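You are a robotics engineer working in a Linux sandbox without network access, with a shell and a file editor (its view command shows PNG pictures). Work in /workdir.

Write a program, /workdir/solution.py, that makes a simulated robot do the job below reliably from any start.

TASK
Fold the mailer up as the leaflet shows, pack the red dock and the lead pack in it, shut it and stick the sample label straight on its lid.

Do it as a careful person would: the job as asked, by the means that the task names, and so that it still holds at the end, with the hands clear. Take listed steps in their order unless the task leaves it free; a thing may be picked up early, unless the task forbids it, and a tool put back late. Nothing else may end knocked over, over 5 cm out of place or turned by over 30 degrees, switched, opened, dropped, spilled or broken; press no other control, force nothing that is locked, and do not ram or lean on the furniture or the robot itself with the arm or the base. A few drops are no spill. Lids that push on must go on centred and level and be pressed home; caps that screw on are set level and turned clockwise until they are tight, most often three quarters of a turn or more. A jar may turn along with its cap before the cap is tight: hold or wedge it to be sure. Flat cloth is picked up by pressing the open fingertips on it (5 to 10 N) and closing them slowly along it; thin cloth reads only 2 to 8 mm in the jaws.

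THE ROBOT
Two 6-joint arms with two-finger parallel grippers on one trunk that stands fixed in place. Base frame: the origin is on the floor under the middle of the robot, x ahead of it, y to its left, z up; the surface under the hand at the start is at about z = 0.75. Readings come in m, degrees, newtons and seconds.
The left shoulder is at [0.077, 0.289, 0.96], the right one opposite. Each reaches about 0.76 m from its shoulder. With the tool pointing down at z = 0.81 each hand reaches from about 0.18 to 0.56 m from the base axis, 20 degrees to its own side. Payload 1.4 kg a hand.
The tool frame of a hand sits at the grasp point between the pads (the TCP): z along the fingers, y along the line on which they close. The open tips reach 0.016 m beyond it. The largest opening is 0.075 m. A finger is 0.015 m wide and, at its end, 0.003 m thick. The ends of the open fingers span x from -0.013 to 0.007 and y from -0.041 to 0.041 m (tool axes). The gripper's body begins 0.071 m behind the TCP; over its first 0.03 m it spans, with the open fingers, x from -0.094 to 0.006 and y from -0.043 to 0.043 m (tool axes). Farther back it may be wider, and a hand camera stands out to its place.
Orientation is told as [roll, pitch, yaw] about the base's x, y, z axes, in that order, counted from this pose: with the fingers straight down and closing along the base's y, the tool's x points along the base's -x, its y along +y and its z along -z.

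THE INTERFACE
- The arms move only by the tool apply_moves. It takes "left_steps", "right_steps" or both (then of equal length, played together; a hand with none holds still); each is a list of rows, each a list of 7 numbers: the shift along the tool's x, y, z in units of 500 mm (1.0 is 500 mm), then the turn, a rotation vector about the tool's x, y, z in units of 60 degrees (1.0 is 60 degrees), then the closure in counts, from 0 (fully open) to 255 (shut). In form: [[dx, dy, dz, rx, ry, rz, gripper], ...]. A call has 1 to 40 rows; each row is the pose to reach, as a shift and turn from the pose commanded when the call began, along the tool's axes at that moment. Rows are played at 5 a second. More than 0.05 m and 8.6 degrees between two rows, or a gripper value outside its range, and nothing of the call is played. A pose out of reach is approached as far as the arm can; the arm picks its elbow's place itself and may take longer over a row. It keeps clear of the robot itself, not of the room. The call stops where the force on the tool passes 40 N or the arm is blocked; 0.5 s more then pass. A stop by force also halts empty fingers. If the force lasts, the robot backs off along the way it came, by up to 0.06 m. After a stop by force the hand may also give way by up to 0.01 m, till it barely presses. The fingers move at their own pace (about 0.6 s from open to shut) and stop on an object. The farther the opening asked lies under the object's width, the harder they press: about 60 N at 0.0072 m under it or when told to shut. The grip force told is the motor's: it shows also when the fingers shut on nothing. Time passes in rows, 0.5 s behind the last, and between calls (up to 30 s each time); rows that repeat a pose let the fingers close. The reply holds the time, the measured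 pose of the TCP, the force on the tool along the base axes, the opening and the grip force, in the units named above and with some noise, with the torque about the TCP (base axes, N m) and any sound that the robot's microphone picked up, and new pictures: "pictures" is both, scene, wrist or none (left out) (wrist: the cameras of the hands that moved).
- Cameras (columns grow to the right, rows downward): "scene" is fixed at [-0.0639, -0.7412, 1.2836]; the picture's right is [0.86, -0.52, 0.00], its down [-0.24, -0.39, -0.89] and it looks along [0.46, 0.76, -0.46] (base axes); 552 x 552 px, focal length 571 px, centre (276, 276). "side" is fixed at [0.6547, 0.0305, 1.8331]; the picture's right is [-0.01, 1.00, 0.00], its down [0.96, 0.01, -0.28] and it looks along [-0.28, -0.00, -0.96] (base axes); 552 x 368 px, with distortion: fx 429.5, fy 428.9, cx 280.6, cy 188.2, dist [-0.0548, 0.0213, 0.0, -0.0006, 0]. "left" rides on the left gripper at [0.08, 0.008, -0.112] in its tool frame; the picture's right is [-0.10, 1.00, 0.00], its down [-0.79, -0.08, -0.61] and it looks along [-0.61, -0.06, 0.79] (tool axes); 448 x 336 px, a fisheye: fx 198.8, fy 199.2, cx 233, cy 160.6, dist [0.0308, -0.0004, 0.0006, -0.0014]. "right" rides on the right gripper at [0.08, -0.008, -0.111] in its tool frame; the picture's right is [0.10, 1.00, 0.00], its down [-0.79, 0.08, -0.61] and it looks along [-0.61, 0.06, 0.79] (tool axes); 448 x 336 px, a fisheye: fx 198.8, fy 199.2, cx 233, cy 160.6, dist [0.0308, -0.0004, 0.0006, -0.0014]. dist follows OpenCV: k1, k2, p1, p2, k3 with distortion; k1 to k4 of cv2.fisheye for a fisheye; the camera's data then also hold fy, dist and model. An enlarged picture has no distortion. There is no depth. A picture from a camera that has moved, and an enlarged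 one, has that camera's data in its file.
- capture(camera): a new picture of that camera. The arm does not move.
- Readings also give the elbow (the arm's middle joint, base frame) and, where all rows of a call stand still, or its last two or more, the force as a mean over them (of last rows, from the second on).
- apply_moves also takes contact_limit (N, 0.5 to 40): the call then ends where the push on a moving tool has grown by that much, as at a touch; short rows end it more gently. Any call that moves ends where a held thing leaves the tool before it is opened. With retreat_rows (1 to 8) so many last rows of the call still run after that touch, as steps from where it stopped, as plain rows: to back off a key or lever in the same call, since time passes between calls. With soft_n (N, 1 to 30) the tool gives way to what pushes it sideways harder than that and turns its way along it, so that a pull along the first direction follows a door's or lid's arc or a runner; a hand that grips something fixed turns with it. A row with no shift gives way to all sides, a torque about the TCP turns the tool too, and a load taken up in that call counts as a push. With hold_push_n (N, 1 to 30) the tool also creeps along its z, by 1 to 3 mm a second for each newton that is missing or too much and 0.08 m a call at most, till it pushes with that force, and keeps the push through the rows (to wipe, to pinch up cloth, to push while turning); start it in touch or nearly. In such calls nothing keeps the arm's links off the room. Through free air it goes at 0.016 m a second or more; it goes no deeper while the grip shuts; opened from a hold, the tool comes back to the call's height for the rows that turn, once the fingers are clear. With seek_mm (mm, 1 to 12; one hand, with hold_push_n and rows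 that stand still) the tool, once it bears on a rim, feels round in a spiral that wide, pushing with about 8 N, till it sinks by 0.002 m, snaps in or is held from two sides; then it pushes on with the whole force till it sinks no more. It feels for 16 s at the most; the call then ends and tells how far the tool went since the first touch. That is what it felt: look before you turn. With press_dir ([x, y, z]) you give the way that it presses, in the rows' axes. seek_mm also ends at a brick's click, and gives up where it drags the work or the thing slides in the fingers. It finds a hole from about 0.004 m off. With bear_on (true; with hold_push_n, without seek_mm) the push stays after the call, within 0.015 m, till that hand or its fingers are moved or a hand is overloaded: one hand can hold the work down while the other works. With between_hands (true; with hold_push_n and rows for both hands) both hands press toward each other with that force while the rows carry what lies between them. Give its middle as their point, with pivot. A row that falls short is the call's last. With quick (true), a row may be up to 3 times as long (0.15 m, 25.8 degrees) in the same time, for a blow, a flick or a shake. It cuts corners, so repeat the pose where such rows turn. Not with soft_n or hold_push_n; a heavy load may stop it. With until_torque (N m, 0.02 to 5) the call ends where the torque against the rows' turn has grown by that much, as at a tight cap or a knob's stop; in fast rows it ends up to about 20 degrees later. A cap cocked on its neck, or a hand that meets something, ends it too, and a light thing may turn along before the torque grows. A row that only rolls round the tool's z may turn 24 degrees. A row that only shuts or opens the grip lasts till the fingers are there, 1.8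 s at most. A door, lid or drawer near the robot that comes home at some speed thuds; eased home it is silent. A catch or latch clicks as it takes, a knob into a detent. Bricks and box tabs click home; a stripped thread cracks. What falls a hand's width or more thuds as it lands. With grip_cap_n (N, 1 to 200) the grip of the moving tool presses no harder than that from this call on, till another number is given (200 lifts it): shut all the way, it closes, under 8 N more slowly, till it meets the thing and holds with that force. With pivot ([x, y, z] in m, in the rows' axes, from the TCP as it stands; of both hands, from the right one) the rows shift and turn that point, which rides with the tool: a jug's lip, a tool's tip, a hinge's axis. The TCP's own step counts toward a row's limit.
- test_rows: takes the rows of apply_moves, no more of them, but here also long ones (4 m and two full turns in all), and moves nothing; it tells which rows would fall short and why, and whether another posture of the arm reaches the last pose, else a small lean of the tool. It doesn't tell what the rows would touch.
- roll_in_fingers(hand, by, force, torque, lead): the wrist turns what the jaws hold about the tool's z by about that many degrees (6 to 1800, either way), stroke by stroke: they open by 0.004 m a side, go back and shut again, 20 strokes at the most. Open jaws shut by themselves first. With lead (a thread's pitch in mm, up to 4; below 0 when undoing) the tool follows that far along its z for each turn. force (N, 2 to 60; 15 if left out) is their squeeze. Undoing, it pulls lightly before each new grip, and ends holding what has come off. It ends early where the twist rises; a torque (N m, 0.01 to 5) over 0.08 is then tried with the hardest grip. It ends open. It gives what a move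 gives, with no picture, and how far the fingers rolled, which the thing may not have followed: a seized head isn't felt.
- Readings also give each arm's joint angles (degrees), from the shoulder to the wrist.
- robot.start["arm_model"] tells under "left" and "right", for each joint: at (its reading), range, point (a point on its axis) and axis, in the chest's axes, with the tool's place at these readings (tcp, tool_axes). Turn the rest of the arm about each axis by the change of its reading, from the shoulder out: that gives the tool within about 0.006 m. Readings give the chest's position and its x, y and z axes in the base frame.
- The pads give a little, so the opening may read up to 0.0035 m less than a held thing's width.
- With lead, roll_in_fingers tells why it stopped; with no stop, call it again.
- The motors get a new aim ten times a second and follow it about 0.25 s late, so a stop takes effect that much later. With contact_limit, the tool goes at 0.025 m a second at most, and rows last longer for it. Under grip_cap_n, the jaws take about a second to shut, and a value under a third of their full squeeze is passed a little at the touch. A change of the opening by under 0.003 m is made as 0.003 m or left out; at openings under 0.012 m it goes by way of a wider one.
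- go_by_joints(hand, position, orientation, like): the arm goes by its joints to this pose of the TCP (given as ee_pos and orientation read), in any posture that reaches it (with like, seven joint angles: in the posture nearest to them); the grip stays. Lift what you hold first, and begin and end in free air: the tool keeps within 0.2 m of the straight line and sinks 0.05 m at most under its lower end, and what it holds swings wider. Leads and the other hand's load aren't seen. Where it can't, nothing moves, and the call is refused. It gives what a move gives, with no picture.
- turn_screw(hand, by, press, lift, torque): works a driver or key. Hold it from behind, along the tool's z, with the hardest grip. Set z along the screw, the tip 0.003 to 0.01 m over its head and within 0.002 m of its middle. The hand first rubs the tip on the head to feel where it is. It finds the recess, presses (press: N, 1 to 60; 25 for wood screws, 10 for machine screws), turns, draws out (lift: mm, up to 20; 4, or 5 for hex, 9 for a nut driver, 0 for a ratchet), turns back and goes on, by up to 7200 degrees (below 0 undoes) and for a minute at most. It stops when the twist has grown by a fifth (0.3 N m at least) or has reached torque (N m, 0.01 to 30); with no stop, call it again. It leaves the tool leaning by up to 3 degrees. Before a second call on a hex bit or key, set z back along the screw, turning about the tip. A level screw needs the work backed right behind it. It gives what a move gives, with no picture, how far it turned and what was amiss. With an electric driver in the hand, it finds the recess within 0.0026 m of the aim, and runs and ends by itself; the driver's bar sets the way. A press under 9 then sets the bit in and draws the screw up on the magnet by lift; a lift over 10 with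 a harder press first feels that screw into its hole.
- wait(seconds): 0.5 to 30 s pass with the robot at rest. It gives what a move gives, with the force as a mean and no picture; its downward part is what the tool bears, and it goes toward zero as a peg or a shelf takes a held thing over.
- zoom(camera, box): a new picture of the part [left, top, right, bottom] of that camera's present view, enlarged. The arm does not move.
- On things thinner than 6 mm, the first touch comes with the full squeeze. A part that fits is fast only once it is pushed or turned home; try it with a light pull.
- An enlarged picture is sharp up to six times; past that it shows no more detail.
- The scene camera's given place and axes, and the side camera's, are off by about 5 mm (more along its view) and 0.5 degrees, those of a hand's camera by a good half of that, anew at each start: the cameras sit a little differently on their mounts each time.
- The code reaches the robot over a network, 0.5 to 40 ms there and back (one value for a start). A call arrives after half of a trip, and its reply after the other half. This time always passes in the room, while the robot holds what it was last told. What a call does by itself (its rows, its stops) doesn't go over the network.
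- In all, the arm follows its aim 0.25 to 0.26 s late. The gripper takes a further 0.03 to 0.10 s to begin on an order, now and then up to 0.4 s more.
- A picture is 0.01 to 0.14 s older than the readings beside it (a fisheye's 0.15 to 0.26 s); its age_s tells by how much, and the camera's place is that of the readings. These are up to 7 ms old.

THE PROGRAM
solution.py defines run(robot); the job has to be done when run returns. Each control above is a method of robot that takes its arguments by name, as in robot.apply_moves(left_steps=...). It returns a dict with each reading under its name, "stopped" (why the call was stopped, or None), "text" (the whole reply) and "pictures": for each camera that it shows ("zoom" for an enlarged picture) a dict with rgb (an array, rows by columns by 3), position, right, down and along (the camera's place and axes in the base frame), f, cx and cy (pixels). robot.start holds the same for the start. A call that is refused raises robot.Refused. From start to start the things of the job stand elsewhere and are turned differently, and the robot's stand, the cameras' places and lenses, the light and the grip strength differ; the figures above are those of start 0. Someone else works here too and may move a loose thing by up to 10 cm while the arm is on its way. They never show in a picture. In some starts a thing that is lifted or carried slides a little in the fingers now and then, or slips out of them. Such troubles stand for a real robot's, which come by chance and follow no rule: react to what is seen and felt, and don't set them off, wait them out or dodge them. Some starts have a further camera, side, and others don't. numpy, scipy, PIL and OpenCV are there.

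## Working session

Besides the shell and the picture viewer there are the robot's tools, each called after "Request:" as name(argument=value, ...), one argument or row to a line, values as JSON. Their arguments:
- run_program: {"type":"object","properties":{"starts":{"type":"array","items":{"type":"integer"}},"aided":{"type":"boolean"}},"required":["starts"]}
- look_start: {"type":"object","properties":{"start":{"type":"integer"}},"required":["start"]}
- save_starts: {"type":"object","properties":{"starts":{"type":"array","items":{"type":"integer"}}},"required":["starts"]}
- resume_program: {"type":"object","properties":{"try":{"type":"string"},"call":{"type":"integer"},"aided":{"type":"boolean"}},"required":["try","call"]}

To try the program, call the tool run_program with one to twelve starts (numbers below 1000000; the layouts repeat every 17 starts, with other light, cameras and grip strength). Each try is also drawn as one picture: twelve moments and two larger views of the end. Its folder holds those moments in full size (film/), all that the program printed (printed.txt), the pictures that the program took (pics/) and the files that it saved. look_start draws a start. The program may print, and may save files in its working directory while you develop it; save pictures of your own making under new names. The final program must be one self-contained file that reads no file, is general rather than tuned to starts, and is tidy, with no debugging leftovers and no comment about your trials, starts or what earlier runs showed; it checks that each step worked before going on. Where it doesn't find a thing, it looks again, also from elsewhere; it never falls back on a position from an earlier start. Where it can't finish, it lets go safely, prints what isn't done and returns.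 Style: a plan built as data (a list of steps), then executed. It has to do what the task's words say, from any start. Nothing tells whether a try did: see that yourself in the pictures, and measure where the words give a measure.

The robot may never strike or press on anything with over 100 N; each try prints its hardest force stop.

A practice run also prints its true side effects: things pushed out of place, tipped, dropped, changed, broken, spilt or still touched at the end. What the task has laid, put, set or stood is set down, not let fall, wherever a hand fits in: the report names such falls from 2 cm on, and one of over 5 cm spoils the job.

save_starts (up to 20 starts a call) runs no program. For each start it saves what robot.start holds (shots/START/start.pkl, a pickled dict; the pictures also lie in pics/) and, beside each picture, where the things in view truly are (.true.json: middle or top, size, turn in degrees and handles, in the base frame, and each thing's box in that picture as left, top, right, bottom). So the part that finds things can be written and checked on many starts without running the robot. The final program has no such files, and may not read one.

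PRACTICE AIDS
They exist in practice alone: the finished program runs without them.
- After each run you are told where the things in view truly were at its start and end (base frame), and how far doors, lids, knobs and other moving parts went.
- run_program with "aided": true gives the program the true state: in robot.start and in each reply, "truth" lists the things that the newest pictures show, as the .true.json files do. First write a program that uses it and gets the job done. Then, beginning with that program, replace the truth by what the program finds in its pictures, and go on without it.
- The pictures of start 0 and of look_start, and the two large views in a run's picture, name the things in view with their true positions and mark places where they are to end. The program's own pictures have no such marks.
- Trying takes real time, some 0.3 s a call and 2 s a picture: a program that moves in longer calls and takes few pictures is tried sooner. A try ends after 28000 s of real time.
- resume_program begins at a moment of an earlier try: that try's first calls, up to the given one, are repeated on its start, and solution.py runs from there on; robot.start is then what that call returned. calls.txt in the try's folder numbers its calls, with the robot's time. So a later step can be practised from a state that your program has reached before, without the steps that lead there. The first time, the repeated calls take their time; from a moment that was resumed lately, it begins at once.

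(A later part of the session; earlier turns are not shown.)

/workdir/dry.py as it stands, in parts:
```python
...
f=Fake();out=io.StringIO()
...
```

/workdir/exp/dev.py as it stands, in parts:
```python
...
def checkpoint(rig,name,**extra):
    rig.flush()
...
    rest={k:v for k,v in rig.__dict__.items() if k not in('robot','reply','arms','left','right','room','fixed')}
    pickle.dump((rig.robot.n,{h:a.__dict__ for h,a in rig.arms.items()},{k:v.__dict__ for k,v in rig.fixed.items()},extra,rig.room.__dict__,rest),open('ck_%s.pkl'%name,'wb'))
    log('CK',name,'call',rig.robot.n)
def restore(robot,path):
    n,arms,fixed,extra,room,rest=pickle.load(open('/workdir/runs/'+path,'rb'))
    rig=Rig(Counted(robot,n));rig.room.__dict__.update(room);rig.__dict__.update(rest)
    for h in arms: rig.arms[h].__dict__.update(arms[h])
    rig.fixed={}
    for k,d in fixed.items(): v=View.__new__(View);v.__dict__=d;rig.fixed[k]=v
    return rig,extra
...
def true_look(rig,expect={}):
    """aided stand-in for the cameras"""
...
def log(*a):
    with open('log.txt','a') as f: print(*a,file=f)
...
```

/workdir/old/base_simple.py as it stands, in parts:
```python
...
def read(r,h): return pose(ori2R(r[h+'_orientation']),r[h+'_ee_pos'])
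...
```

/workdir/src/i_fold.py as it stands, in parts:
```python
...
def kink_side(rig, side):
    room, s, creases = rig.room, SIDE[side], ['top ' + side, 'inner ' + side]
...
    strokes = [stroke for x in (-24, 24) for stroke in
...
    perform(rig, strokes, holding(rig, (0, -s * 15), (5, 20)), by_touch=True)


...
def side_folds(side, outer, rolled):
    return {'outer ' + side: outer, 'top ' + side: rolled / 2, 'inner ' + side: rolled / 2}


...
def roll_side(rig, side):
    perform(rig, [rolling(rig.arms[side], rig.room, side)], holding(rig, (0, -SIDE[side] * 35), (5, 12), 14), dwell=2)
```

```bash
cd /workdir && cat src/h_stroke.py src/i_fold.py
```

```text
# ---------------------------------------------------------------- strokes
PAD, TIPS = mm(5.5, 0, 0), mm(5.5, 2.5, 0)       # half the size of a pad's end and of the shut fingertips


def key(point, axes, opening=SHUT, push=NO_PUSH, folds=None, finger=0, half=TIPS, toward=-EZ, against=None, share=0.0,
        back=0.0, moved=np.eye(4), step=0.008, ways=()):
    """One moment of a stroke: the hand, turned like axes, has its fingertips at point.

    finger (1 or -1) means the inner end of one finger instead. Of a patch of that half size, the corner is meant that
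    leads toward; against is a panel's slab that the fingers must stay behind. share blends the stroke's first and
    last free turn, back draws the hand back along its fingers, and moved then carries the whole pose along.
    step is how far a row goes on the way there; ways are the directions in which the work holds the hand back."""
    return dict(point=np.array(point, float), axes=axes, opening=opening, push=np.array(push, float), folds=folds or {},
                finger=finger, half=half, toward=toward, against=against, share=share, back=back, moved=moved, step=step,
                ways=np.reshape(ways, (-1, 3)))


def overlap(k, R, p):
    """How far the fingers reach through the panel that they push."""
    balls = np.concatenate([(FINGER + [0, k['opening'] / 2, 0, 0]) * [1, s, 1, 1] for s in (1, -1) if s * k['finger'] >= 0])
    centres = apply(pose(R, p), balls[:, :3])
    beside = np.maximum((centres @ k['against'][:8, :3].T + k['against'][:8, 3]).max(-1) - 0.003, 0)
    return np.maximum(((centres - k['point']) @ k['toward'] + balls[:, 3] - 0.001 - 3 * beside).max(-1), 0)


class Stroke:
    """A hand's way, told in the frame of the work, with some freedom in how the hand is turned.

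    It comes through free air, meets the work, works and leaves: four lists of keys.
    freedom holds rotation vectors (degrees) for its beginning and its end; slide holds shifts of the whole way."""

    def __init__(self, arm, frame, parts, freedom, touching, slide=(), reach=0.03):
        self.arm, self.frame, self.keys, self.touching, self.reach = arm, frame, sum(parts, []), touching, reach
        self.meets, self.works, self.leaves, _ = np.cumsum([len(part) for part in parts])
        self.freedom = [np.radians(np.reshape(f, (-1, 3))) for f in freedom]
        self.slide = np.reshape(slide, (-1, 3))
        self.size = sum(map(len, self.freedom)) + len(self.slide)
        self.x, self.offset = np.zeros(self.size), np.zeros(3)
        self.openings = np.array([k['opening'] for k in self.keys])
        self.pushes = np.array([k['push'] for k in self.keys]) @ frame[:3, :3].T

    def poses(self, X=None):
        if X is None:
            return shift(self.offset) @ self.poses(self.x[None])[:, 0]
        first, change, slide = np.split(2 * np.tanh(X / 2), np.cumsum([len(f) for f in self.freedom]), 1)
        first, poses = rv(first @ self.freedom[0]), []
        for k in self.keys:
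            R = (rv(k['share'] * change @ self.freedom[1]) @ first if k['share'] else first) @ k['axes']
            corner = k['finger'] * k['opening'] / 2 * EY + k['half'] * np.tanh(8 * k['toward'] @ R)
            p = k['point'] + slide @ self.slide - turned(R, corner)
            if k['against'] is not None:
                p = p - overlap(k, R, p)[:, None] * k['toward']
            poses.append(self.frame @ k['moved'] @ pose(R, p - k['back'] * R[..., 2]))
        return np.array(poses)

    def play(self, rig, first, last=None):
        part = slice(first, last)
        if self.keys[part]:
            steps = np.array([k['step'] for k in self.keys[part]])
            rig.move(self.arm, self.poses()[part], self.openings[part], self.pushes[part], steps, 5.0)

    def come(self, rig):
        rig.travel(self.arm, self.poses()[0], self.openings[0])
        self.play(rig, 1, self.meets)

    def meet(self, rig):
        self.play(rig, self.meets, self.works)

    def work(self, rig):
        """Plays key by key, pushing on harder where the hand is held back. False if the hand lost its way."""
        arm, poses, extra = self.arm, self.poses(), 0.0
        for n in range(self.works, self.leaves):
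            k = self.keys[n]
            ways = k['ways'] @ self.frame[:3, :3].T
            extra = extra + np.zeros(len(ways))
            for _ in range(3 if n == self.leaves - 1 else 1):
                rig.move(arm, poses[n], k['opening'], self.pushes[n] + extra @ ways, k['step'], 5.0)
                rig.flush()
                miss = (arm.goal - arm.pose)[:3, 3]
                log('    ', n, (miss @ self.frame[:3, :3] * 1e3).round(), extra.round(1), ang(rig, *k['folds']), ang(rig, 'front', 'back'), np.round(list(k['folds'].values())))  # DEV
                if norm(miss) > 0.025:
                    return False
                leads = give(arm.hand, arm.aim, ways)
                extra = np.clip(extra + 0.8 * np.linalg.solve(leads * STIFFNESS @ leads.T, ways @ miss), -5, 5)
                if norm(ways @ miss) < 0.003:
                    break
        return True

    def leave(self, rig):
        self.play(rig, self.leaves)

    def bodies(self):
        return self.arm.bodies(self.poses(), self.openings, self.pushes)

    def tightness(self, X, room, others, weight=1.0):
        """How tight the way is at each key: 0 with room to spare, 1 at a touch or a joint's stop."""
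        arm, tight = self.arm, []
        for n, (k, T, push) in enumerate(zip(self.keys, self.poses(X), self.pushes)):
            q = ik(arm.hand, T)
            balls, led = arm_balls(arm.hand, q, k['opening']), q - arm.offset + give(arm.hand, q, push)
            touching = self.touching if self.meets <= n < len(self.keys) - 1 else ()
            parts = [room.crowding(balls, k['folds'], touching, self.reach), strain(q - arm.offset), strain(led)]
            if k['against'] is None:
                parts.append(1 - T[:, :3, 2] @ (self.frame @ k['moved'])[:3, :3] @ k['toward'] / 0.15)
            if others is not None:
                parts.append(weight * others.crowding(balls))
                if push.any():
                    parts.append(weight * others.crowding(arm_balls(arm.hand, led, k['opening'])))
            tight.append(np.max(parts, 0))
        return np.array(tight)

    def choose(self, room, others=None, weight=1.0, spread=1.0):
        """Picks the free turns that leave the most room; others is the other arm's sweep."""
        def cost(X):
            tight = self.tightness(X, room, others, weight) ** 2
            return tight.max(0) + 0.3 * tight.mean(0) + 0.03 * (X ** 2).sum(1)
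        self.cost, self.x = search(cost, self.size, self.x, count=40, rounds=5, spread=spread)
        self.tight = self.tightness(self.x[None], room, others).max()
        return self


def best_of(strokes, room, others=None):
    return min((s.choose(room, others) for s in strokes), key=lambda s: s.cost)


def plan_pair(room, strokes, holds):
    """The best stroke of one hand together with a hold of the other."""
    best = (np.inf, None, None)
    for stroke in sorted((s.choose(room) for s in strokes), key=lambda s: s.cost):
        if stroke.cost > min(best[0] - 0.05, 1.5):
            break
        hold = holds(stroke).choose(room)
        for weight in (0.2, 0.5, 1.0):
            hold.choose(room, Sweep(stroke.bodies()), weight, 0.7)
            stroke.choose(room, Sweep(hold.bodies()), weight, 0.7)
            if hold.tight < 0.3:
                break
        hold.tight = hold.tightness(hold.x[None], room, Sweep(stroke.bodies())).max()
        best = min(best, (stroke.cost + hold.cost, stroke, hold), key=lambda b: b[0])
    _, stroke, hold = best
    if stroke: log('   plan', stroke.arm.hand, strokes.index(stroke), round(stroke.tight, 2), stroke.x.round(1), round(hold.tight, 2), hold.x.round(1))  # DEV
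    if stroke is None or max(stroke.tight, hold.tight) > 0.9:
        [why(s, room) for s in strokes] if stroke is None else (why(stroke, room, Sweep(hold.bodies())), why(hold, room, Sweep(stroke.bodies())))  # DEV
        raise Trouble('there is no room for both hands')
    return stroke, hold

# ---------------------------------------------------------------- folding
HOLD_N, SCOOP_GAP = 22.0, 0.05
ANY_WAY = [(25, 0, 0), (0, 25, 0), (0, 0, 55)]


def panel_pose(room, panel, folds=None):
    return panel_poses(np.eye(4), {**room.folds, **(folds or {})})[panel]


def sprung(folds, kept=0.5):
    """The folds once the hand has let go."""
    return {name: np.sign(a) * np.clip(abs(a) - 22, 0, kept * abs(a)) for name, a in folds.items()}


def at_ease(arm, frame, point, lean=0.45):
    """Axes, in that frame, of a hand that points down and away from its shoulder."""
    outward = unit((apply(frame, point) - CHAIN[arm.hand][0][0]) * [1, 1, 0]) @ frame[:3, :3]
    return pointing(lean * outward - EZ, -outward)


def holding(rig, centre=(0, 0), play=(12, 20), force=HOLD_N):
    """The other hand's shut fingertips press the flat card on the bench during a stroke."""
    def hold(stroke):
        arm, states = rig.other(stroke.arm), [k['folds'] for k in stroke.keys]
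        tips = dict(point=mm(*centre, 1.6), axes=at_ease(arm, rig.room.M, mm(*centre, 0)))
        parts = ([key(back=0.07, **tips), key(back=0.008, step=0.014, **tips)],
                 [key(push=-1.5 * EZ, step=0.002, **tips), key(push=-force * EZ, **tips)],
                 [key(push=-force * EZ, folds=folds, **tips) for folds in states[stroke.works:stroke.leaves][::-2][:3]],
                 [key(push=-1.5 * EZ, folds=states[-1], **tips), key(back=0.07, step=0.015, folds=states[-1], **tips)])
        return Stroke(arm, rig.room.M, parts, (ANY_WAY, ()), ('bench',), [mm(play[0], 0, 0), mm(0, play[1], 0)])
    return hold


def perform(rig, strokes, holds, dwell=0, by_touch=False):
    """One hand holds the mailer down while the other plays the best of the strokes."""
    stroke, hold = plan_pair(rig.room, strokes, holds)
    arm = stroke.arm
    rig.clear_way(arm, hold.bodies())
    hold.come(rig)
    hold.meet(rig)
    stroke.come(rig)
    rig.settle(arm, 0.0025, 2)
    stroke.meet(rig)
    if by_touch:
        rig.flush()
        stroke.offset = np.clip((arm.pose - arm.goal)[:3, 3], -0.005, 0.005)
        log('   offset', (stroke.offset @ rig.room.M[:3, :3] * 1e3).round(1))  # DEV
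    if stroke.work(rig):
        if dwell:
            rig.wait(dwell)
        stroke.leave(rig)
    else:
        rig.move(arm, arm.goal, max(arm.opening, 0.02))
        rig.rise(arm)
    rig.flush()
    hold.leave(rig)


def scooping(arm, room, panel, edge, inward, moments, slide=()):
    """One pad meets a panel's edge and carries it up, with the other finger over the card.

    A moment gives the folds, how far the edge has climbed the pad, and the push along the card and across it."""
    along, foot, strokes = np.cross(EZ, inward), edge * [1, 1, 0], []
    start = apply(panel_pose(room, panel), foot)
    gained = np.clip(start[2], 0, 0.01)
    start, down = start - gained * EZ, (-2.0 if start[2] < 0.012 else 0.0) * EZ
    for s in (1, -1):
        axes = pointing(np.tan(np.radians(4)) * inward - EZ, s * along)
        pad, before, work = dict(axes=axes, opening=SCOOP_GAP, finger=-np.sign(axes[:, 1] @ inward), half=PAD), start - 0.008 * inward, []
        for folds, climb, push, lift in moments:
            T = panel_pose(room, panel, folds)
            point, share = apply(T, foot) - max(climb / 1000, gained) * EZ, np.clip(2 * T[:3, 2] @ inward - 0.8, 0, 1)
            work.append(key(point, push=T[:3, :3] @ (push * inward + lift * EZ), folds=folds, share=share, ways=T[:3, 2], **pad))
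        after = dict(pad, point=apply(panel_pose(room, panel, sprung(folds)), foot) - 0.012 * inward, share=share, folds=sprung(folds))
        parts = ([key(before, back=0.045, **pad), key(before + 0.008 * EZ, step=0.012, **pad)],
                 [key(before, push=down, step=0.002, **pad), key(start, push=moments[0][2] * inward + down, step=0.003, **pad)],
                 work, [key(back=-0.004, **after), key(back=0.03, step=0.014, **after)])
        strokes.append(Stroke(arm, room.M, parts, ([15 * inward], [20 * inward, 12 * along, 8 * EZ]), ('bench', panel), slide, 0.04))
    return strokes


def arc(creases, rest, peak, lift):
    """The moments of a scoop about creases that bend together. A flat panel is only kinked: friction alone carries its edge."""
    if rest < 2.8:
        return [(dict.fromkeys(creases, a), 0, 3.0 + 0.085 * lift * a, lift * a / 20) for a in (6, 13, 20, 27)]
    angles = [a for a in (14, 25, 40, 56, 72, 90) if rest + 4 < a < peak - 6] + [peak]
    return [(dict.fromkeys(creases, a), np.interp(a, [45, 90], [0, 10]), np.interp(a, [25, 60], [1.2 + lift, 0]),
             lift * min(1, (a - rest) / 26)) for a in angles]


def raise_front(rig, peak=90):
    room = rig.room
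    moments = arc(['front'], room.folds['front'], peak, 2.8)
    strokes = [stroke for arm in rig.arms.values()
               for stroke in scooping(arm, room, 'front', mm(-LID_X, arm.s * 36, 0), EX, moments, [mm(0, 8, 0)])]
    perform(rig, strokes, holding(rig, (12, 0)), by_touch=True)


def lift_wing(rig, side, peak=70):
    room, wing, s = rig.room, 'wing ' + side, SIDE[side]
    strokes = scooping(rig.arms[side], room, wing, mm(174, s * 128.1, 0), -s * EY, arc([wing], room.folds[wing], peak, 1.7), [mm(3, 0, 0)])
    perform(rig, strokes, holding(rig, (155, -s * 15)), by_touch=True)


def kink_side(rig, side):
    room, s, creases = rig.room, SIDE[side], ['top ' + side, 'inner ' + side]
    moments = [(dict(zip(creases, folds)), 0, push, lift) for folds, push, lift in [((6, 6), 3.8, 0.6), ((13, 13), 4.8, 1.1), ((14, 26), 4.5, 1.1), ((13, 42), 3.2, 1.0)]]
    strokes = [stroke for x in (-24, 24) for stroke in
               scooping(rig.arms[side], room, creases[1], mm(x, s * 211.6, 0), -s * EY, moments, [mm(3, 0, 0)])]
    perform(rig, strokes, holding(rig, (0, -s * 15), (5, 20)), by_touch=True)


def pinching(arm, room, panel, point, inward, moments, turns=(0,), slide=()):
    """The pads take a panel by its faces, from its edge, and lead it through the moments (folds, push, way)."""
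    strokes, after = [], {**sprung(moments[-1][0], 0.58), panel: room.folds[panel]}
    for s in (1, -1):
        for turn in turns:
            fingers = rot(EZ, turn) @ inward
            pads = dict(point=point, axes=pointing(fingers, s * np.cross(EZ, fingers)), half=NO_PUSH, toward=inward)
            first, last = dict(pads, moved=panel_pose(room, panel)), dict(pads, moved=panel_pose(room, panel, after), folds=after)
            between = {name: (a + after[name]) / 2 for name, a in moments[-1][0].items()}
            parts = ([key(opening=0.024, back=back, step=0.008, **first) for back in (0.06, 0.0)], [key(**first)] * 4,
                     [key(folds=folds, push=push * way, ways=way, moved=panel_pose(room, panel, folds), **pads) for folds, push, way in moments],
                     [key(folds=between, moved=panel_pose(room, panel, between), **pads), key(**last)]
                     + [key(opening=0.024, back=back, step=0.01, **last) for back in (0.0, 0.0, 0.06)])
            strokes.append(Stroke(arm, room.M, parts, ([15 * EZ], ()), (panel,), slide, 0.06))
    return strokes


def raise_back(rig, side, peak=138, lid=-90):
    room, wing, s = rig.room, 'wing ' + side, SIDE[side]
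    angles = [a for a in (8, 25, 50, 75, 98, 120) if room.folds['back'] + 4 < a < peak - 6] + [peak]
    moments = [({'back': a, 'lid': min(room.folds['lid'], np.interp(a, [20, peak], [0, lid]))}, np.interp(a, [0, 45], [0, 4.5]), rot(-EY, a) @ EZ)
               for a in angles]
    strokes = pinching(rig.arms[side], room, wing, mm(170, s * 102, 0.8), -s * EY, moments, (25 * s,))
    perform(rig, strokes, holding(rig, (-28, -s * 20), (4, 20)), dwell=12, by_touch=True)


def on_face(room, panel, spot, folds):
    """The part of a key that puts the fingers against a panel's outer face."""
    T = panel_pose(room, panel, folds)
    return dict(point=apply(T, spot), toward=T[:3, 2], against=PANEL_SLABS[list(PANELS).index(panel)] @ inv(T))


def pressing(arm, room, panel, spot, peak, force, axes, slide=(), tip_first=False):
    """The shut fingers push a standing panel round its crease, to the peak angle and back."""
    rest = room.folds[panel]
    after = {panel: max(rest, 0.55 * peak)}

    def at(angle, **more):
        face = on_face(room, panel, spot, {panel: angle})
        leaned = pointing(axes[:, 2] + max(0, 0.42 - axes[:, 2] @ face['toward']) * face['toward'], axes[:, 0]) if tip_first else axes
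        return key(axes=leaned, share=np.clip((angle - rest) / (peak - rest), 0, 1), **face, **more)
    work = []
    for angle in np.linspace(rest, peak, int((peak - rest) / 22) + 2)[1:]:
        way = panel_pose(room, panel, {panel: angle})[:3, 2]
        work.append(at(angle, folds={panel: angle}, push=force * np.interp(angle - rest, [0, 20, 100], [0, 0.5, 1]) * way, ways=way))
    clear = after[panel] - 22
    parts = ([at(rest - 15, back=0.07), at(rest - 15, back=0.035, step=0.014), at(rest - 15, step=0.01)], [], work,
             [at(a, folds={panel: max(a, after[panel])}, step=0.01) for a in np.linspace(peak, clear, 4)[1:]]
             + [at(clear, folds=after, back=0.06, step=0.014)])
    return Stroke(arm, room.M, parts, (ANY_WAY, 0.5 * np.array(ANY_WAY)), (panel,), slide, 0.02 if tip_first else 0.07)


def overfold_front(rig, peak=138):
    room = rig.room
    strokes = [pressing(arm, room, 'front', mm(-101, arm.s * 38, 0), peak, 4.0, at_ease(arm, room.M, mm(-60, 0, 0), 0.6), [mm(0, 8, 0)])
               for arm in rig.arms.values()]
    perform(rig, strokes, holding(rig, (24, 0), (4, 28), 14), dwell=15)


def fold_ear(rig, end, side, peak=132):
    room, s, arm = rig.room, SIDE[side], rig.arms[side]
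    spot = mm(65 if end == 'back' else -65, s * 112, 0)
    stroke = pressing(arm, room, end + ' ear ' + side, spot, peak, 2.0, at_ease(arm, room.M, spot * [0.6, 1, 1], 0.35), tip_first=True)
    perform(rig, [stroke], holding(rig, (0, -s * 30), (5, 15), 14), dwell=5)


def side_folds(side, outer, rolled):
    return {'outer ' + side: outer, 'top ' + side: rolled / 2, 'inner ' + side: rolled / 2}


def rolling(arm, room, side):
    """One finger gets under the kinked side flap, lifts it and rolls it over, while the other one keeps the outer wall up."""
    s, inner = SIDE[side], 'inner ' + side
    outer, rolled, inward = room.folds['outer ' + side], room.folds['top ' + side] + room.folds[inner], -s * EY
    # outer wall, both upper creases, the fingertip's place on the inner wall, the hand's lean, the jaws' slack, push inward and upward
    table = [(4, 64, 42, 32, None, 1.4, 0.6), (24, 66, 42, 34, None, 1.6, 0.3), (48, 66, 42, 36, None, 1.5, -0.5),
             (72, 66, 42, 40, 30, 1.2, -1.1), (90, 70, 43, 40, 3, 1.0, -1.5), (90, 95, 44, 33, 0, 1.2, -1.6),
             (90, 120, 45, 24, 0, 1.5, -1.5), (90, 145, 45, 14, 0, 1.8, -1.2), (90, 165, 45, 5, 0, 2.0, -0.6), (90, 180, 45, 0, -1, 2.0, 0.0)]

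    def axes(lean):
        return rot(-s * EX, lean) @ pointing(0.42 * EX - EZ, -EX)
    finger, work = np.sign(axes(0)[:, 1] @ inward), []
    for a, b, r, lean, slack, push, lift in table:
        if a > outer:
            folds = side_folds(side, a, max(b, rolled + 10))
            face = on_face(room, inner, mm(-6, s * (INNER_Y + r), 0), folds)
            span = (FLOOR_Y / 1000 + CARD / 2 - s * face['point'][1]) / np.cos(np.radians(lean))
            work.append(key(axes=axes(lean), opening=SHUT if slack is None else max(span, 0) + slack / 1000, finger=finger, half=PAD,
                            folds=folds, push=push * inward + lift * EZ, ways=[inward, EZ], share=1 - a / 90, **face))
    edge = apply(panel_pose(room, inner), mm(-6, s * 213, 0))
    low = dict(axes=axes(30), point=edge - min(edge[2], 0.019) * EZ, share=1)
    before, down = dict(low, point=low['point'] - 0.012 * inward), (-1.5 if edge[2] < 0.018 else 0.0) * EZ
    after = dict(axes=axes(0), point=mm(-6, s * 78.6, 20), opening=0.026, folds=folds, half=PAD)
    parts = ([key(back=0.06, **before), key(back=0.012, step=0.012, **before)],
             [key(push=down, step=0.005, **before), key(push=down + inward, **dict(low, point=low['point'] + 0.018 * inward))],
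             work, [key(**after), key(**after), key(back=0.07, step=0.012, **after)])
    return Stroke(arm, room.M, parts, ([6 * EY], [15 * EY, 4 * EX, 10 * EZ]), ('bench', 'front ear ' + side, 'back ear ' + side, *folds), [mm(5, 0, 0)], 0.07)


def roll_side(rig, side):
    perform(rig, [rolling(rig.arms[side], rig.room, side)], holding(rig, (0, -SIDE[side] * 35), (5, 12), 14), dwell=2)
```

```bash
cd /workdir && cat exp/dev.py exp/f7.py dr.sh dry.py mk.sh last.sh mont.py exp/lib.py
```

```text
import pickle, os
np.set_printoptions(precision=3, suppress=True, linewidth=170)
def save(name,img): cv2.imwrite(name+'.png',np.ascontiguousarray(img[...,::-1]))
def fzoom(rig,cn,p,rad,name=None):
    V=rig.fixed[cn]
    u,v=V.project(p);k=V.f[0]*rad/np.linalg.norm(p-V.T[:3,3]);a=V.size[0]/V.size[1]
    r=rig.call('zoom',camera=cn,box=[int(max(0,u-k*a)),int(max(0,v-k)),int(min(V.size[0],u+k*a)),int(min(V.size[1],v+k))])
    if name: save(name,r['pictures']['zoom']['rgb'])
    return r
SHORT={'front wall':'front','back wall':'back','lid':'lid','tuck flap':'tuck'}
for _s in SIDE:
    SHORT.update({_s+' front ear':'front ear '+_s,_s+' back ear':'back ear '+_s,_s+' lid wing':'wing '+_s,_s+' outer wall':'outer '+_s,_s+' wall top':'top '+_s,_s+' inner wall':'inner '+_s})
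def tfolds(r):
    return {SHORT.get(t['name'][7:],t['name']):t['now'] for t in r.get('truth',[]) if 'now' in t and t['name'].startswith('mailer')}
def tM(r):
    for t in r.get('truth',[]):
        if t['name']=='mailer': return t['centre'],t['yaw']+90,t['tilt']
def abbr(k): return ''.join(w[0] for w in k.split()).upper() if ' ' in k else k
def tstr(r): return ' '.join('%s=%.0f'%(abbr(k),v) for k,v in sorted(tfolds(r).items()) if abs(v)>0.7)+' M=%s'%(tM(r),)
SEEN={};LASTM=[None]
class Counted:
    def __init__(s,robot,n=0): s.robot=robot;s.n=n;s.last='';s.start=robot.start;s.Refused=robot.Refused
    def __getattr__(s,k):
        f=getattr(s.robot,k)
        def g(**kw):
            s.n+=1;s.last=k;r=f(**kw);SEEN.update(tfolds(r));LASTM[0]=true_M(r) if true_M(r) is not None else LASTM[0]
            return r
        return g
def checkpoint(rig,name,**extra):
    rig.flush()
    if rig.robot.last not in('apply_moves','wait'): rig.wait(0.5)
    rest={k:v for k,v in rig.__dict__.items() if k not in('robot','reply','arms','left','right','room','fixed')}
    pickle.dump((rig.robot.n,{h:a.__dict__ for h,a in rig.arms.items()},{k:v.__dict__ for k,v in rig.fixed.items()},extra,rig.room.__dict__,rest),open('ck_%s.pkl'%name,'wb'))
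    log('CK',name,'call',rig.robot.n)
def restore(robot,path):
    n,arms,fixed,extra,room,rest=pickle.load(open('/workdir/runs/'+path,'rb'))
    rig=Rig(Counted(robot,n));rig.room.__dict__.update(room);rig.__dict__.update(rest)
    for h in arms: rig.arms[h].__dict__.update(arms[h])
    rig.fixed={}
    for k,d in fixed.items(): v=View.__new__(View);v.__dict__=d;rig.fixed[k]=v
    return rig,extra
def true_M(r):
    T={t['name']:t for t in r.get('truth',[])}
    if 'mailer' not in T: return None
    c=T['mailer']['centre'];yaws=[T['mailer']['yaw']+90]
    for n,o in(('front wall',90),('back wall',-90),('left outer wall',0),('right outer wall',180)):
        if 'mailer '+n in T: a=T['mailer '+n]['axis'];yaws.append(yaws[0]+wrap(np.degrees(np.arctan2(a[1],a[0]))-o-yaws[0]))
    return flat_pose(c[0],c[1],np.mean(yaws))
def true_look(rig,expect={}):
    """aided stand-in for the cameras"""
    rig.flush();r=rig.reply if SEEN else rig.call('capture',camera='scene')
    if not r.get('truth'): rig.room.folds.update(expect);return
    f=SEEN;M=LASTM[0]
    rig.room.folds.update({**{k:0 for k in PANELS if k!="floor"},**rig.room.folds,**f})
    if M is not None:
        if not hasattr(rig,'tfix'): rig.tfix=inv(M)@rig.room.M
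        rig.room.M=M@rig.tfix
    log('== t%.0f'%rig.reply['t'],' '.join('%s=%.0f'%(abbr(k),v) for k,v in sorted(rig.room.folds.items()) if abs(v)>1.5),'M',(rig.room.M[:2,3]*1e3).round(),round(float(yaw_of(rig.room.M)),1))
def hand_pose(p,fingers,camera):
    z=unit(fingers);x=unit(np.asarray(camera,float)-z*(z@np.asarray(camera,float)))
    return pose(np.array([x,np.cross(z,x),z]).T,mm(*p))
def at(T,p): return pose(T[:3,:3],mm(*p))
def rel(M,a): return ((inv(M)@a.pose)[:3,3]*1e3).round(1)
WATCH=[]
def true_things(rig,start=9):
    """dev: obstacles of a start from the saved truth"""
    import json,glob
    T={}
    for f in glob.glob('/workdir/shots/%d/pics/*.true.json'%start):
        for t in json.load(open(f))['things']: T[t['name']]=t
    for n,m in(('red dock','dock'),('lead pack','pack'),('sample tray','tray'),('sample label','label')):
        t=T[n];rig.room.things[m]=block(flat_pose(*t['centre'][:2],t['yaw']),*t['size'][:2],0,t['foot_top_z'][1]-TABLE_Z)
def home(rig):
    for a in rig.arms.values():
        if gap(a.goal,home_pose(a))[0]>0.01: rig.travel(a,home_pose(a))
def ang(rig,*names): f=SEEN;return '/'.join('%.0f'%f.get(n,-99) for n in names)
def why(st,room,others=None):
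    """dev: tightness per key and kind"""
    arm=st.arm;log('why',arm.hand,st.x.round(1))
    for n,(k,T,push) in enumerate(zip(st.keys,st.poses(st.x[None]),st.pushes)):
        q=ik(arm.hand,T);b=arm_balls(arm.hand,q,k['opening']);led=q-arm.offset+give(arm.hand,q,push)
        tc=st.touching if st.meets<=n<len(st.keys)-1 else ();c=room.crowding(b,k['folds'],tc,st.reach)[0];w=''
        if c>0.4:
            bb=np.repeat(b,len(RADII),0);bb[~np.eye(len(RADII),dtype=bool)]=[0.4,0,2];cc=room.crowding(bb,k['folds'],tc,st.reach);j=cc.argmax();w='ball%d@%s'%(j,(apply(inv(room.M),b[0,j])*1e3).round())
        s=max(strain(q-arm.offset)[0],strain(led)[0]);o=others.crowding(b)[0] if others else 0
        if max(c,s,o)>0.4: log('  key',n,'room %.1f %s strain %.1f %s other %.1f'%(c,w,s,np.degrees(q[0]).round() if s>0.4 else '',o))
def log(*a):
    with open('log.txt','a') as f: print(*a,file=f)
def _one_thread():
    import ctypes
    cv2.setNumThreads(1)
        for f in('scipy_openblas_set_num_threads64_','scipy_openblas_set_num_threads','openblas_set_num_threads64_','openblas_set_num_threads'):
            if hasattr(ctypes.CDLL(l),f): getattr(ctypes.CDLL(l),f)(1)
_one_thread()
def run(robot):
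    rig,X=restore(robot,'038_start9/ck_walls.pkl');room=rig.room
    for a in rig.arms.values(): a.sent_opening=a.opening
    true_look(rig)
    def step(name,f,expect):
        log('##',name);f();true_look(rig,expect)
    for side in SIDE:
        for end in('front','back'):
            step('ear',lambda:fold_ear(rig,end,side),{end+' ear '+side:75})
            if room.folds[end+' ear '+side]<55: return
        checkpoint(rig,'ears'+side)
        step('kink',lambda:kink_side(rig,side),side_folds(side,0,22));checkpoint(rig,'kink'+side)
        step('roll',lambda:roll_side(rig,side),{**side_folds(side,90,180),'front ear '+side:90,'back ear '+side:90});checkpoint(rig,'roll'+side)
        if room.folds['inner '+side]<80: return
#!/bin/bash
# dr.sh exp ck : build and dry-run
./mk.sh $1; rm -f /tmp/dry/log.txt; python3 dry.py $2; grep -v '^     \|offset' /tmp/dry/log.txt | tail -${3:-12}
"""dry.py RUN/ck.pkl : runs solution.py on an ideal fake robot (reach check only)"""
import sys,pickle,io,contextlib,traceback,os
import numpy as np
G={'__name__':'sol'};exec(compile(open('/workdir/solution.py').read(),'solution.py','exec'),G)
globals().update({k:G[k] for k in('fk','ik','pose','rv','Rotation','DOWN','FRICTION','BACKLASH')})
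n,arms,fixed,extra,*_=pickle.load(open('/workdir/runs/'+sys.argv[1],'rb'))
S=pickle.load(open('/workdir/shots/9/start.pkl','rb'))
class Fake:
    class Refused(Exception): pass
    def __init__(s):
        s.q={h:a['q'].copy() for h,a in arms.items()};s.t=0;s.w={h:a['width'] for h,a in arms.items()};s.start=s.reply()
    def reply(s):
        r={'text':'','stopped':None,'t':s.t,'truth':[],'pictures':dict(S['pictures'],zoom=S['pictures']['scene'])}
        for h,q in s.q.items():
            T=fk(h,q)@G['inv'](G['TIP']);r[h+'_ee_pos']=T[:3,3];r[h+'_orientation']=Rotation.from_matrix(T[:3,:3]@DOWN).as_euler('xyz',degrees=True)
            r[h+'_joint angles']=np.insert(np.degrees(q),2,0);r[h+'_gripper_width']=s.w[h];r[h+'_contact_force']=r[h+'_mean force']=r[h+'_torque']=[0,0,0];r[h+'_gripper_force']=0
        return r
    def apply_moves(s,**k):
        for h in s.q:
            if h+'_steps' in k:
                rows=np.array(k[h+'_steps']);assert len(rows)<=40
                Ds=[np.eye(4)]+[pose(rv(np.radians(60*r[3:6])),0.5*r[:3]) for r in rows]
                for A,B in zip(Ds,Ds[1:]):
                    d,a=G['gap'](A,B)
                    if d>0.05 or a>8.6: print('ROW TOO LONG',h,d,a)
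                s.w[h]=0.075*(1-rows[-1,6]/255);n=len(rows)
                s.q[h]=RIG[0].arms[h].aim.copy()
        s.t+=0.5+0.2*n
        return s.reply()
    def __getattr__(s,k): return lambda **kw:s.reply()
RIG=[];_i=G['Rig'].__init__
def init(self,*a): _i(self,*a);RIG[:]=[self]
G['Rig'].__init__=init
os.makedirs('/tmp/dry',exist_ok=True);os.chdir('/tmp/dry')
f=Fake();out=io.StringIO()
try:
    with contextlib.redirect_stdout(out): G['run'](f)
    print('dry ok, t=%.0f'%f.t, out.getvalue()[-int(sys.argv[2]):] if len(sys.argv)>2 else '')
except Exception: print(out.getvalue()[-300:]);print(''.join(traceback.format_exc().splitlines(True)[3:])[-700:])
for l in out.getvalue().splitlines():
    if 'TOO LONG' in l or 'CLASH' in l: print(l)
#!/bin/bash
# ./mk.sh exp/x.py : library + dev helpers + experiment
cd /workdir; cat src/[a-x]_*.py exp/dev.py "$@" > solution.py; python3 -m py_compile solution.py
#!/bin/bash
ls -d /workdir/runs/*/ | sort -V | tail -n ${1:-1} | head -1
import sys
from PIL import Image, ImageDraw
def mont(files,out,cols,scale=1.0,label=True):
    ims=[Image.open(f).convert('RGB') for f in files]
    ims=[i.resize((int(i.width*scale),int(i.height*scale)),Image.LANCZOS) for i in ims]
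    w=max(i.width for i in ims);h=max(i.height for i in ims)
    rows=(len(ims)+cols-1)//cols
    M=Image.new('RGB',(w*cols,h*rows))
    d=ImageDraw.Draw(M)
    for k,i in enumerate(ims):
        M.paste(i,((k%cols)*w,(k//cols)*h))
        if label: d.text(((k%cols)*w+3,(k//cols)*h+3),files[k].replace('runs/','').replace('pics/','')[-34:],fill=(255,255,0))
    M.save(out)
if __name__=='__main__':
    mont(sys.argv[4:],sys.argv[1],int(sys.argv[2]),float(sys.argv[3]))
import glob,pickle,json,os,time,sys
for _f in sorted(glob.glob('/workdir/src/[a-x]_*.py')): exec(compile(open(_f).read(),_f,'exec'))
exec(open('/workdir/exp/dev.py').read())
def shot(i):
    s=pickle.load(open(f'/workdir/shots/{i}/start.pkl','rb'));T={}
    for f in glob.glob(f'/workdir/shots/{i}/pics/*.true.json'):
        for t in json.load(open(f))['things']: T[t['name']]=t
    return s,T
```

View /workdir/start0/pics/000_scene.png

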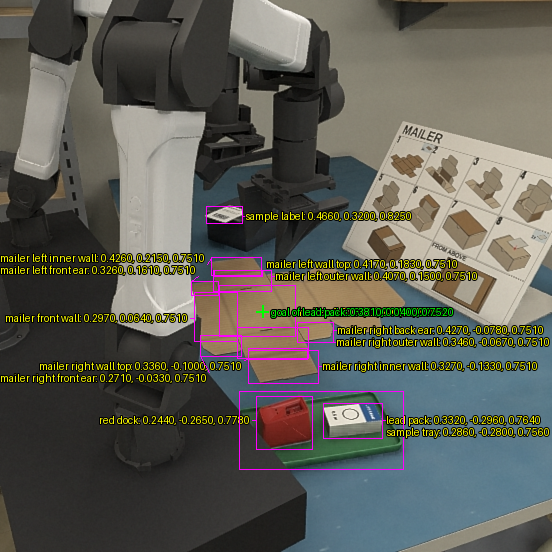

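```bash
cd /workdir && ls v runs/039_start9 runs/039_start9/film | head -80; cat runs/039_start9/log.txt | tail -50; nproc; free -g
```

```text
runs/039_start9:
calls.txt
ck_earsleft.pkl
ck_kinkleft.pkl
film
film.png
log.txt
pics
printed.txt
solution.py

runs/039_start9/film:
00_328s.png
01_346s.png
02_376s.png
03_376s.png
04_398s.png
05_423s.png
06_431s.png
07_454s.png
08_479s.png
09_479s.png
10_505s.png
11_506s.png

v:
a.png
b.png
b0.png
b1.png
b2.png
b3.png
b4.png
b5.png
cal.pkl
cal2.pkl
rect.png
== t431 back=74 front=83 lid=-48 WL=38 M [401.  46.] 3.8
## ear
   plan left 0 0.03 [-1.5  0.2  1.5 -0.2  0.2 -0.6] 0.0 [0. 0. 0. 0. 0.]
     3 [ 3. -3.  2.] [0.] 14 84/74 [18.]
     4 [ 1.  1. -0.] [0.4] 39 84/74 [37.]
     5 [3. 2. 1.] [0.3] 56 86/74 [56.]
     6 [ 3.  4. -0.] [0.4] 81 84/74 [75.]
     7 [2. 3. 0.] [-0.1] 99 82/74 [94.]
     8 [ 4. -0.  3.] [-0.6] 114 78/74 [113.]
     9 [-0. -0.  1.] [-0.9] 129 77/74 [132.]
== t456 back=74 front=77 FEL=78 lid=-48 WL=38 M [401.  46.] 3.8
## ear
   plan left 0 0.43 [-0.6 -0.4  1.8 -1.5  0.7 -0.8] 0.0 [ 0.6  0.6  0.1  0.1 -0. ]
     3 [13.  2.  4.] [0.] 28 77/80 [18.]
     4 [ 8. -1.  5.] [-1.4] 40 77/76 [37.]
     5 [ 1. -2.  0.] [-2.] 56 77/66 [56.]
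     6 [-3.  0. -4.] [-1.9] 77 77/57 [75.]
     7 [-5. -1. -2.] [-1.8] 94 77/59 [94.]
     8 [-6.  1. -4.] [-1.7] 117 77/58 [113.]
     9 [ 1. -2.  0.] [-2.1] 128 77/61 [132.]
== t481 back=61 BEL=72 front=76 FEL=78 lid=-48 WL=38 M [401.  46.] 3.8
CK earsleft call 229
## kink
   plan left 1 0.0 [0. 0. 0. 0. 0.] 0.0 [0. 0. 0. 0. 0.]
   offset [-1.1 -0.4 -0.5]
     4 [-1. -0.  2.] [0.] 3/3 76/61 [6 6]
     5 [-0.  1.  1.] [0.7] 13/13 76/61 [13 13]
     6 [ 0. 17.  1.] [0.8] -2/1 76/61 [14 26]
     7 [2. 4. 7.] [-1.5] -2/1 76/61 [13 42]
== t497 back=61 BEL=72 front=76 FEL=78 lid=-48 WL=38 M [401.  46.] 3.8
CK kinkleft call 237
## roll
   plan left 0 0.17 [-0.6 -1.   1.5  0.8 -0.3] 0.0 [ 0.5 -0.2  0.2  0.  -0. ]
   ! 241 stops so far: 1, the hardest at 49 N
   ! 241 stopped in row 7 (left hand): the force on the tool passed its limit at 49 N (the readings are from after the stop); the commanded pose is now the measured one
   ! 242 stops so far: 1, the hardest at 49 N
2
               total        used        free      shared  buff/cache   available
Mem:               3           0           3           0           0           3
Swap:              0           0           0
```

```bash
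cd /workdir && python3 - <<'E'
import re
p='src/i_fold.py';s=open(p).read()
s=s.replace("[((6, 6), 3.8, 0.6), ((13, 13), 4.8, 1.1), ((14, 26), 4.5, 1.1), ((13, 42), 3.2, 1.0)]","[((6, 6), 4.2, 0.6), ((13, 13), 5.6, 1.1), ((15, 24), 6.2, 1.4), ((14, 40), 5.5, 1.2)]")
open(p,'w').write(s)
E
cat > exp/f8.py <<'E'
def run(robot):
    rig,X=restore(robot,'039_start9/ck_earsleft.pkl');room=rig.room
    true_look(rig)
    def step(name,f,expect):
        log('##',name);f();true_look(rig,expect)
    side='left'
    for k in range(3):
        step('kink',lambda:kink_side(rig,side),side_folds(side,0,22))
        if room.folds['inner '+side]+room.folds['top '+side]>14: break
    else: return
    checkpoint(rig,'kink'+side)
    step('roll',lambda:roll_side(rig,side),{**side_folds(side,90,180),'front ear '+side:90,'back ear '+side:90});checkpoint(rig,'roll'+side)
E
./dr.sh exp/f8.py 039_start9/ck_earsleft.pkl
```

```text
dry ok, t=36 
## kink
   plan left 1 0.0 [0. 0. 0. 0. 0.] 0.0 [0. 0. 0. 0. 0.]
CK kinkleft call 240
## roll
   plan left 0 0.09 [-0.4 -0.9  0.6  0.8 -0.4] 0.0 [0.5 0.  0.  0.1 0.1]
CK rollleft call 256
```

Request:
resume_program(
  try="039_start9",
  call=229,
  aided=true,
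)

```text
start 9: the program crashed; ended at 537 s after 35 calls; force stops 0; side effects: sample box is still touched; sample box left inner is still touched; picture: runs/040_start9/film.png
truly, at the start (base frame, m): mailer middle [0.413, 0.03, 0.751], turned -87.0 degrees; red dock middle [0.404, -0.253, 0.779], turned 143.0 degrees; mailer inside top [0.417, 0.03, 0.752], turned -87.0 degrees; lead pack middle [0.344, -0.325, 0.765], turned 137.0 degrees; sample label middle [0.396, 0.39, 0.825], turned -60.0 degrees; mailer right inner wall middle [0.423, -0.15, 0.751], turned to -0.1 degrees (shut 90.0, open 0.0); sample tray middle [0.375, -0.288, 0.757], turned 140.0 degrees; mailer right wall top middle [0.421, -0.117, 0.751], turned to -0.1 degrees (shut 90.0, open 0.0); mailer right front ear middle [0.337, -0.075, 0.751], turned to 0.0 degrees (shut 90.0, open 0.0); mailer right outer wall middle [0.419, -0.083, 0.751], turned to 0.1 degrees (shut 90.0, open 0.0); mailer left front ear middle [0.327, 0.127, 0.751], turned to 0.0 degrees (shut 90.0, open 0.0); mailer front wall middle [0.331, 0.026, 0.751], turned to 0.0 degrees (shut 90.0, open 0.0); mailer right back ear middle [0.5, -0.066, 0.751], turned to -0.0 degrees (shut 90.0, open 0.0); mailer left outer wall middle [0.407, 0.143, 0.751], turned to 0.0 degrees (shut 90.0, open 0.0); mailer left wall top middle [0.406, 0.177, 0.751], turned to -0.0 degrees (shut 90.0, open 0.0); mailer left inner wall middle [0.404, 0.211, 0.751], turned to -0.0 degrees (shut 90.0, open 0.0)
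truly, at the end (base frame, m): mailer middle [0.396, 0.047, 0.751], turned -86.0 degrees; red dock middle [0.4, -0.252, 0.778], turned 145.0 degrees; mailer inside top [0.4, 0.047, 0.752], turned -86.0 degrees; lead pack middle [0.342, -0.325, 0.764], turned 139.0 degrees; sample label middle [0.396, 0.39, 0.825], turned -60.0 degrees; mailer left wall top middle [0.39, 0.133, 0.817], turned to 4.5 degrees (shut 90.0, open 0.0); mailer left inner wall middle [0.393, 0.102, 0.824], turned to 81.9 degrees (shut 90.0, open 0.0); mailer left outer wall middle [0.391, 0.131, 0.783], turned to 85.1 degrees (shut 90.0, open 0.0); mailer left front ear middle [0.351, 0.124, 0.787], turned to 87.5 degrees (shut 90.0, open 0.0); mailer right outer wall middle [0.404, -0.066, 0.751], turned to 0.0 degrees (shut 90.0, open 0.0); mailer front wall middle [0.335, 0.043, 0.781], turned to 70.2 degrees (shut 90.0, open 0.0); mailer back wall middle [0.463, 0.052, 0.779], turned to 59.8 degrees (shut 90.0, open 0.0); mailer left back ear middle [0.438, 0.13, 0.788], turned to 86.7 degrees (shut 90.0, open 0.0); mailer right front ear middle [0.342, -0.058, 0.779], turned to -1.0 degrees (shut 90.0, open 0.0); mailer right back ear middle [0.47, -0.049, 0.777], turned to -0.8 degrees (shut 90.0, open 0.0); mailer right wall top middle [0.407, -0.1, 0.751], turned to -0.0 degrees (shut 90.0, open 0.0)
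truly, parts that move: mailer right inner wall turns from 90 (shut) to 0 (open) degrees: -0.1 at the start, -0.1 to -0 on the way, -0 at the end; mailer right wall top turns from 90 (shut) to 0 (open) degrees: -0.1 at the start, -0.1 to -0 on the way, -0 at the end; mailer right front ear turns from 90 (shut) to 0 (open) degrees: 0 at the start, -1.1 to 0 on the way, -1 at the end; mailer right outer wall turns from 90 (shut) to 0 (open) degrees: 0.1 at the start, 0 to 0.1 on the way, 0 at the end; mailer left front ear turns from 90 (shut) to 0 (open) degrees: 0 at the start, -1.1 to 134.3 on the way, 87.5 at the end; mailer front wall turns from 90 (shut) to 0 (open) degrees: 0 at the start, 0 to 86.4 on the way, 70.2 at the end; mailer right back ear turns from 90 (shut) to 0 (open) degrees: -0 at the start, -0.8 to -0 on the way, -0.8 at the end; mailer left outer wall turns from 90 (shut) to 0 (open) degrees: 0 at the start, 0 to 103.4 on the way, 85.1 at the end
Traceback (most recent call last):
  File "solution.py", line 1310, in run
    step('roll',lambda:roll_side(rig,side),{**side_folds(side,90,180),'front ear '+side:90,'back ear '+side:90});checkpoint(rig,'roll'+side)
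    ~~~~^^^^^^^^^^^^^^^^^^^^^^^^^^^^^^^^^^^^^^^^^^^^^^^^^^^^^^^^^^^^^^^^^^^^^^^^^^^^^^^^^^^^^^^^^^^^^^^^^^^^^^^^
  File "solution.py", line 1303, in step
    log('##',name);f();true_look(rig,expect)
                   ~^^
  File "solution.py", line 1310, in <lambda>
    step('roll',lambda:roll_side(rig,side),{**side_folds(side,90,180),'front ear '+side:90,'back ear '+side:90});checkpoint(rig,'roll'+side)
                       ~~~~~~~~~^^^^^^^^^^
  File "solution.py", line 1202, in roll_side
    perform(rig, [rolling(rig.arms[side], rig.room, side)], holding(rig, (0, -SIDE[side] * 35), (5, 12), 14), dwell=2)
    ~~~~~~~^^^^^^^^^^^^^^^^^^^^^^^^^^^^^^^^^^^^^^^^^^^^^^^^^^^^^^^^^^^^^^^^^^^^^^^^^^^^^^^^^^^^^^^^^^^^^^^^^^^^^^^^^^^
  File "solution.py", line 1044, in perform
    rig.flush()
    ~~~~~~~~~^^
  File "solution.py", line 649, in flush
    raise Trouble('a move fell short: %s' % (reply['stopped'] or 'out of reach'))
<run_path>.Trouble: a move fell short: stopped in row 6 (left hand): the held thing left the tool; the commanded pose is now the measured one
```

```bash
cd /workdir; cat $(./last.sh)/log.txt
```

```text
== t481 back=61 BEL=72 front=76 FEL=78 lid=-48 WL=38 M [401.  46.] 3.8
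## kink
   plan left 1 0.0 [0. 0. 0. 0. 0.] 0.0 [0. 0. 0. 0. 0.]
   offset [-0.9 -0.7 -0.3]
     4 [-1. -0.  1.] [0.] 3/3 76/61 [6 6]
     5 [-0.  2. -1.] [0.5] 13/14 76/61 [13 13]
     6 [ 0. 11.  1.] [0.] -2/4 76/61 [15 24]
     7 [-0. 14.  7.] [-1.4] -2/4 76/61 [14 40]
     7 [-1. 10.  7.] [-2.8] -2/4 76/61 [14 40]
     7 [0. 7. 7.] [-3.5] -2/4 76/61 [14 40]
== t498 back=61 BEL=72 front=76 FEL=78 IL=4 lid=-48 TL=-2 WL=38 M [401.  46.] 3.8
## kink
   plan left 1 0.0 [0. 0. 0. 0. 0.] 0.0 [0. 0. 0. 0. 0.]
   offset [-1.8 -1.  -0.2]
     4 [-1.  0.  0.] [0.] 3/10 76/61 [6 6]
     5 [-0.  1.  1.] [0.1] 9/18 76/61 [13 13]
     6 [-0.  4.  1.] [0.2] 14/31 76/61 [15 24]
     7 [1. 8. 3.] [-0.2] 14/49 76/61 [14 40]
     7 [1. 8. 3.] [-1.1] 14/49 76/61 [14 40]
     7 [1. 8. 3.] [-1.9] 14/49 76/61 [14 40]
== t515 back=61 BEL=72 front=76 FEL=78 IL=23 lid=-48 WL=38 M [401.  46.] 3.8
CK kinkleft call 251
## roll
   plan left 0 0.03 [-0.4 -0.8  0.6  0.9 -0.1] 0.0 [ 0.4  0.2  0.1  0.2 -0. ]
     4 [-4. -0. -4.] [0. 0.] 8/11/48 76/61 [ 4. 32. 32.]
     5 [ 1.  2. -2.] [ 0.4 -1. ] 30/12/50 76/61 [24. 33. 33.]
     6 [ 5. -0.  3.] [ 0.1 -1.2] 56/10/46 76/61 [48. 33. 33.]
     7 [ 8. -2.  6.] [-0.2 -0.6] 73/12/56 75/61 [72. 33. 33.]
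     8 [ 6. -2.  3.] [-0.6  0.7] 92/13/57 75/61 [90. 35. 35.]
     9 [ 2.  3. -3.] [-0.5  1.3] 97/13/70 75/61 [90. 48. 48.]
     10 [-1.  6. -6.] [-0.7  0.8] 103/12/90 72/61 [90. 60. 60.]
     11 [ -2.   8. -16.] [-1.1 -0.2] 102/8/105 71/60 [90. 72. 72.]
     12 [ -4.  14. -23.] [-0.2 -5. ] 101/6/108 71/60 [90. 82. 82.]
   ! 263 stopped in row 6 (left hand): the held thing left the tool; the commanded pose is now the measured one
```

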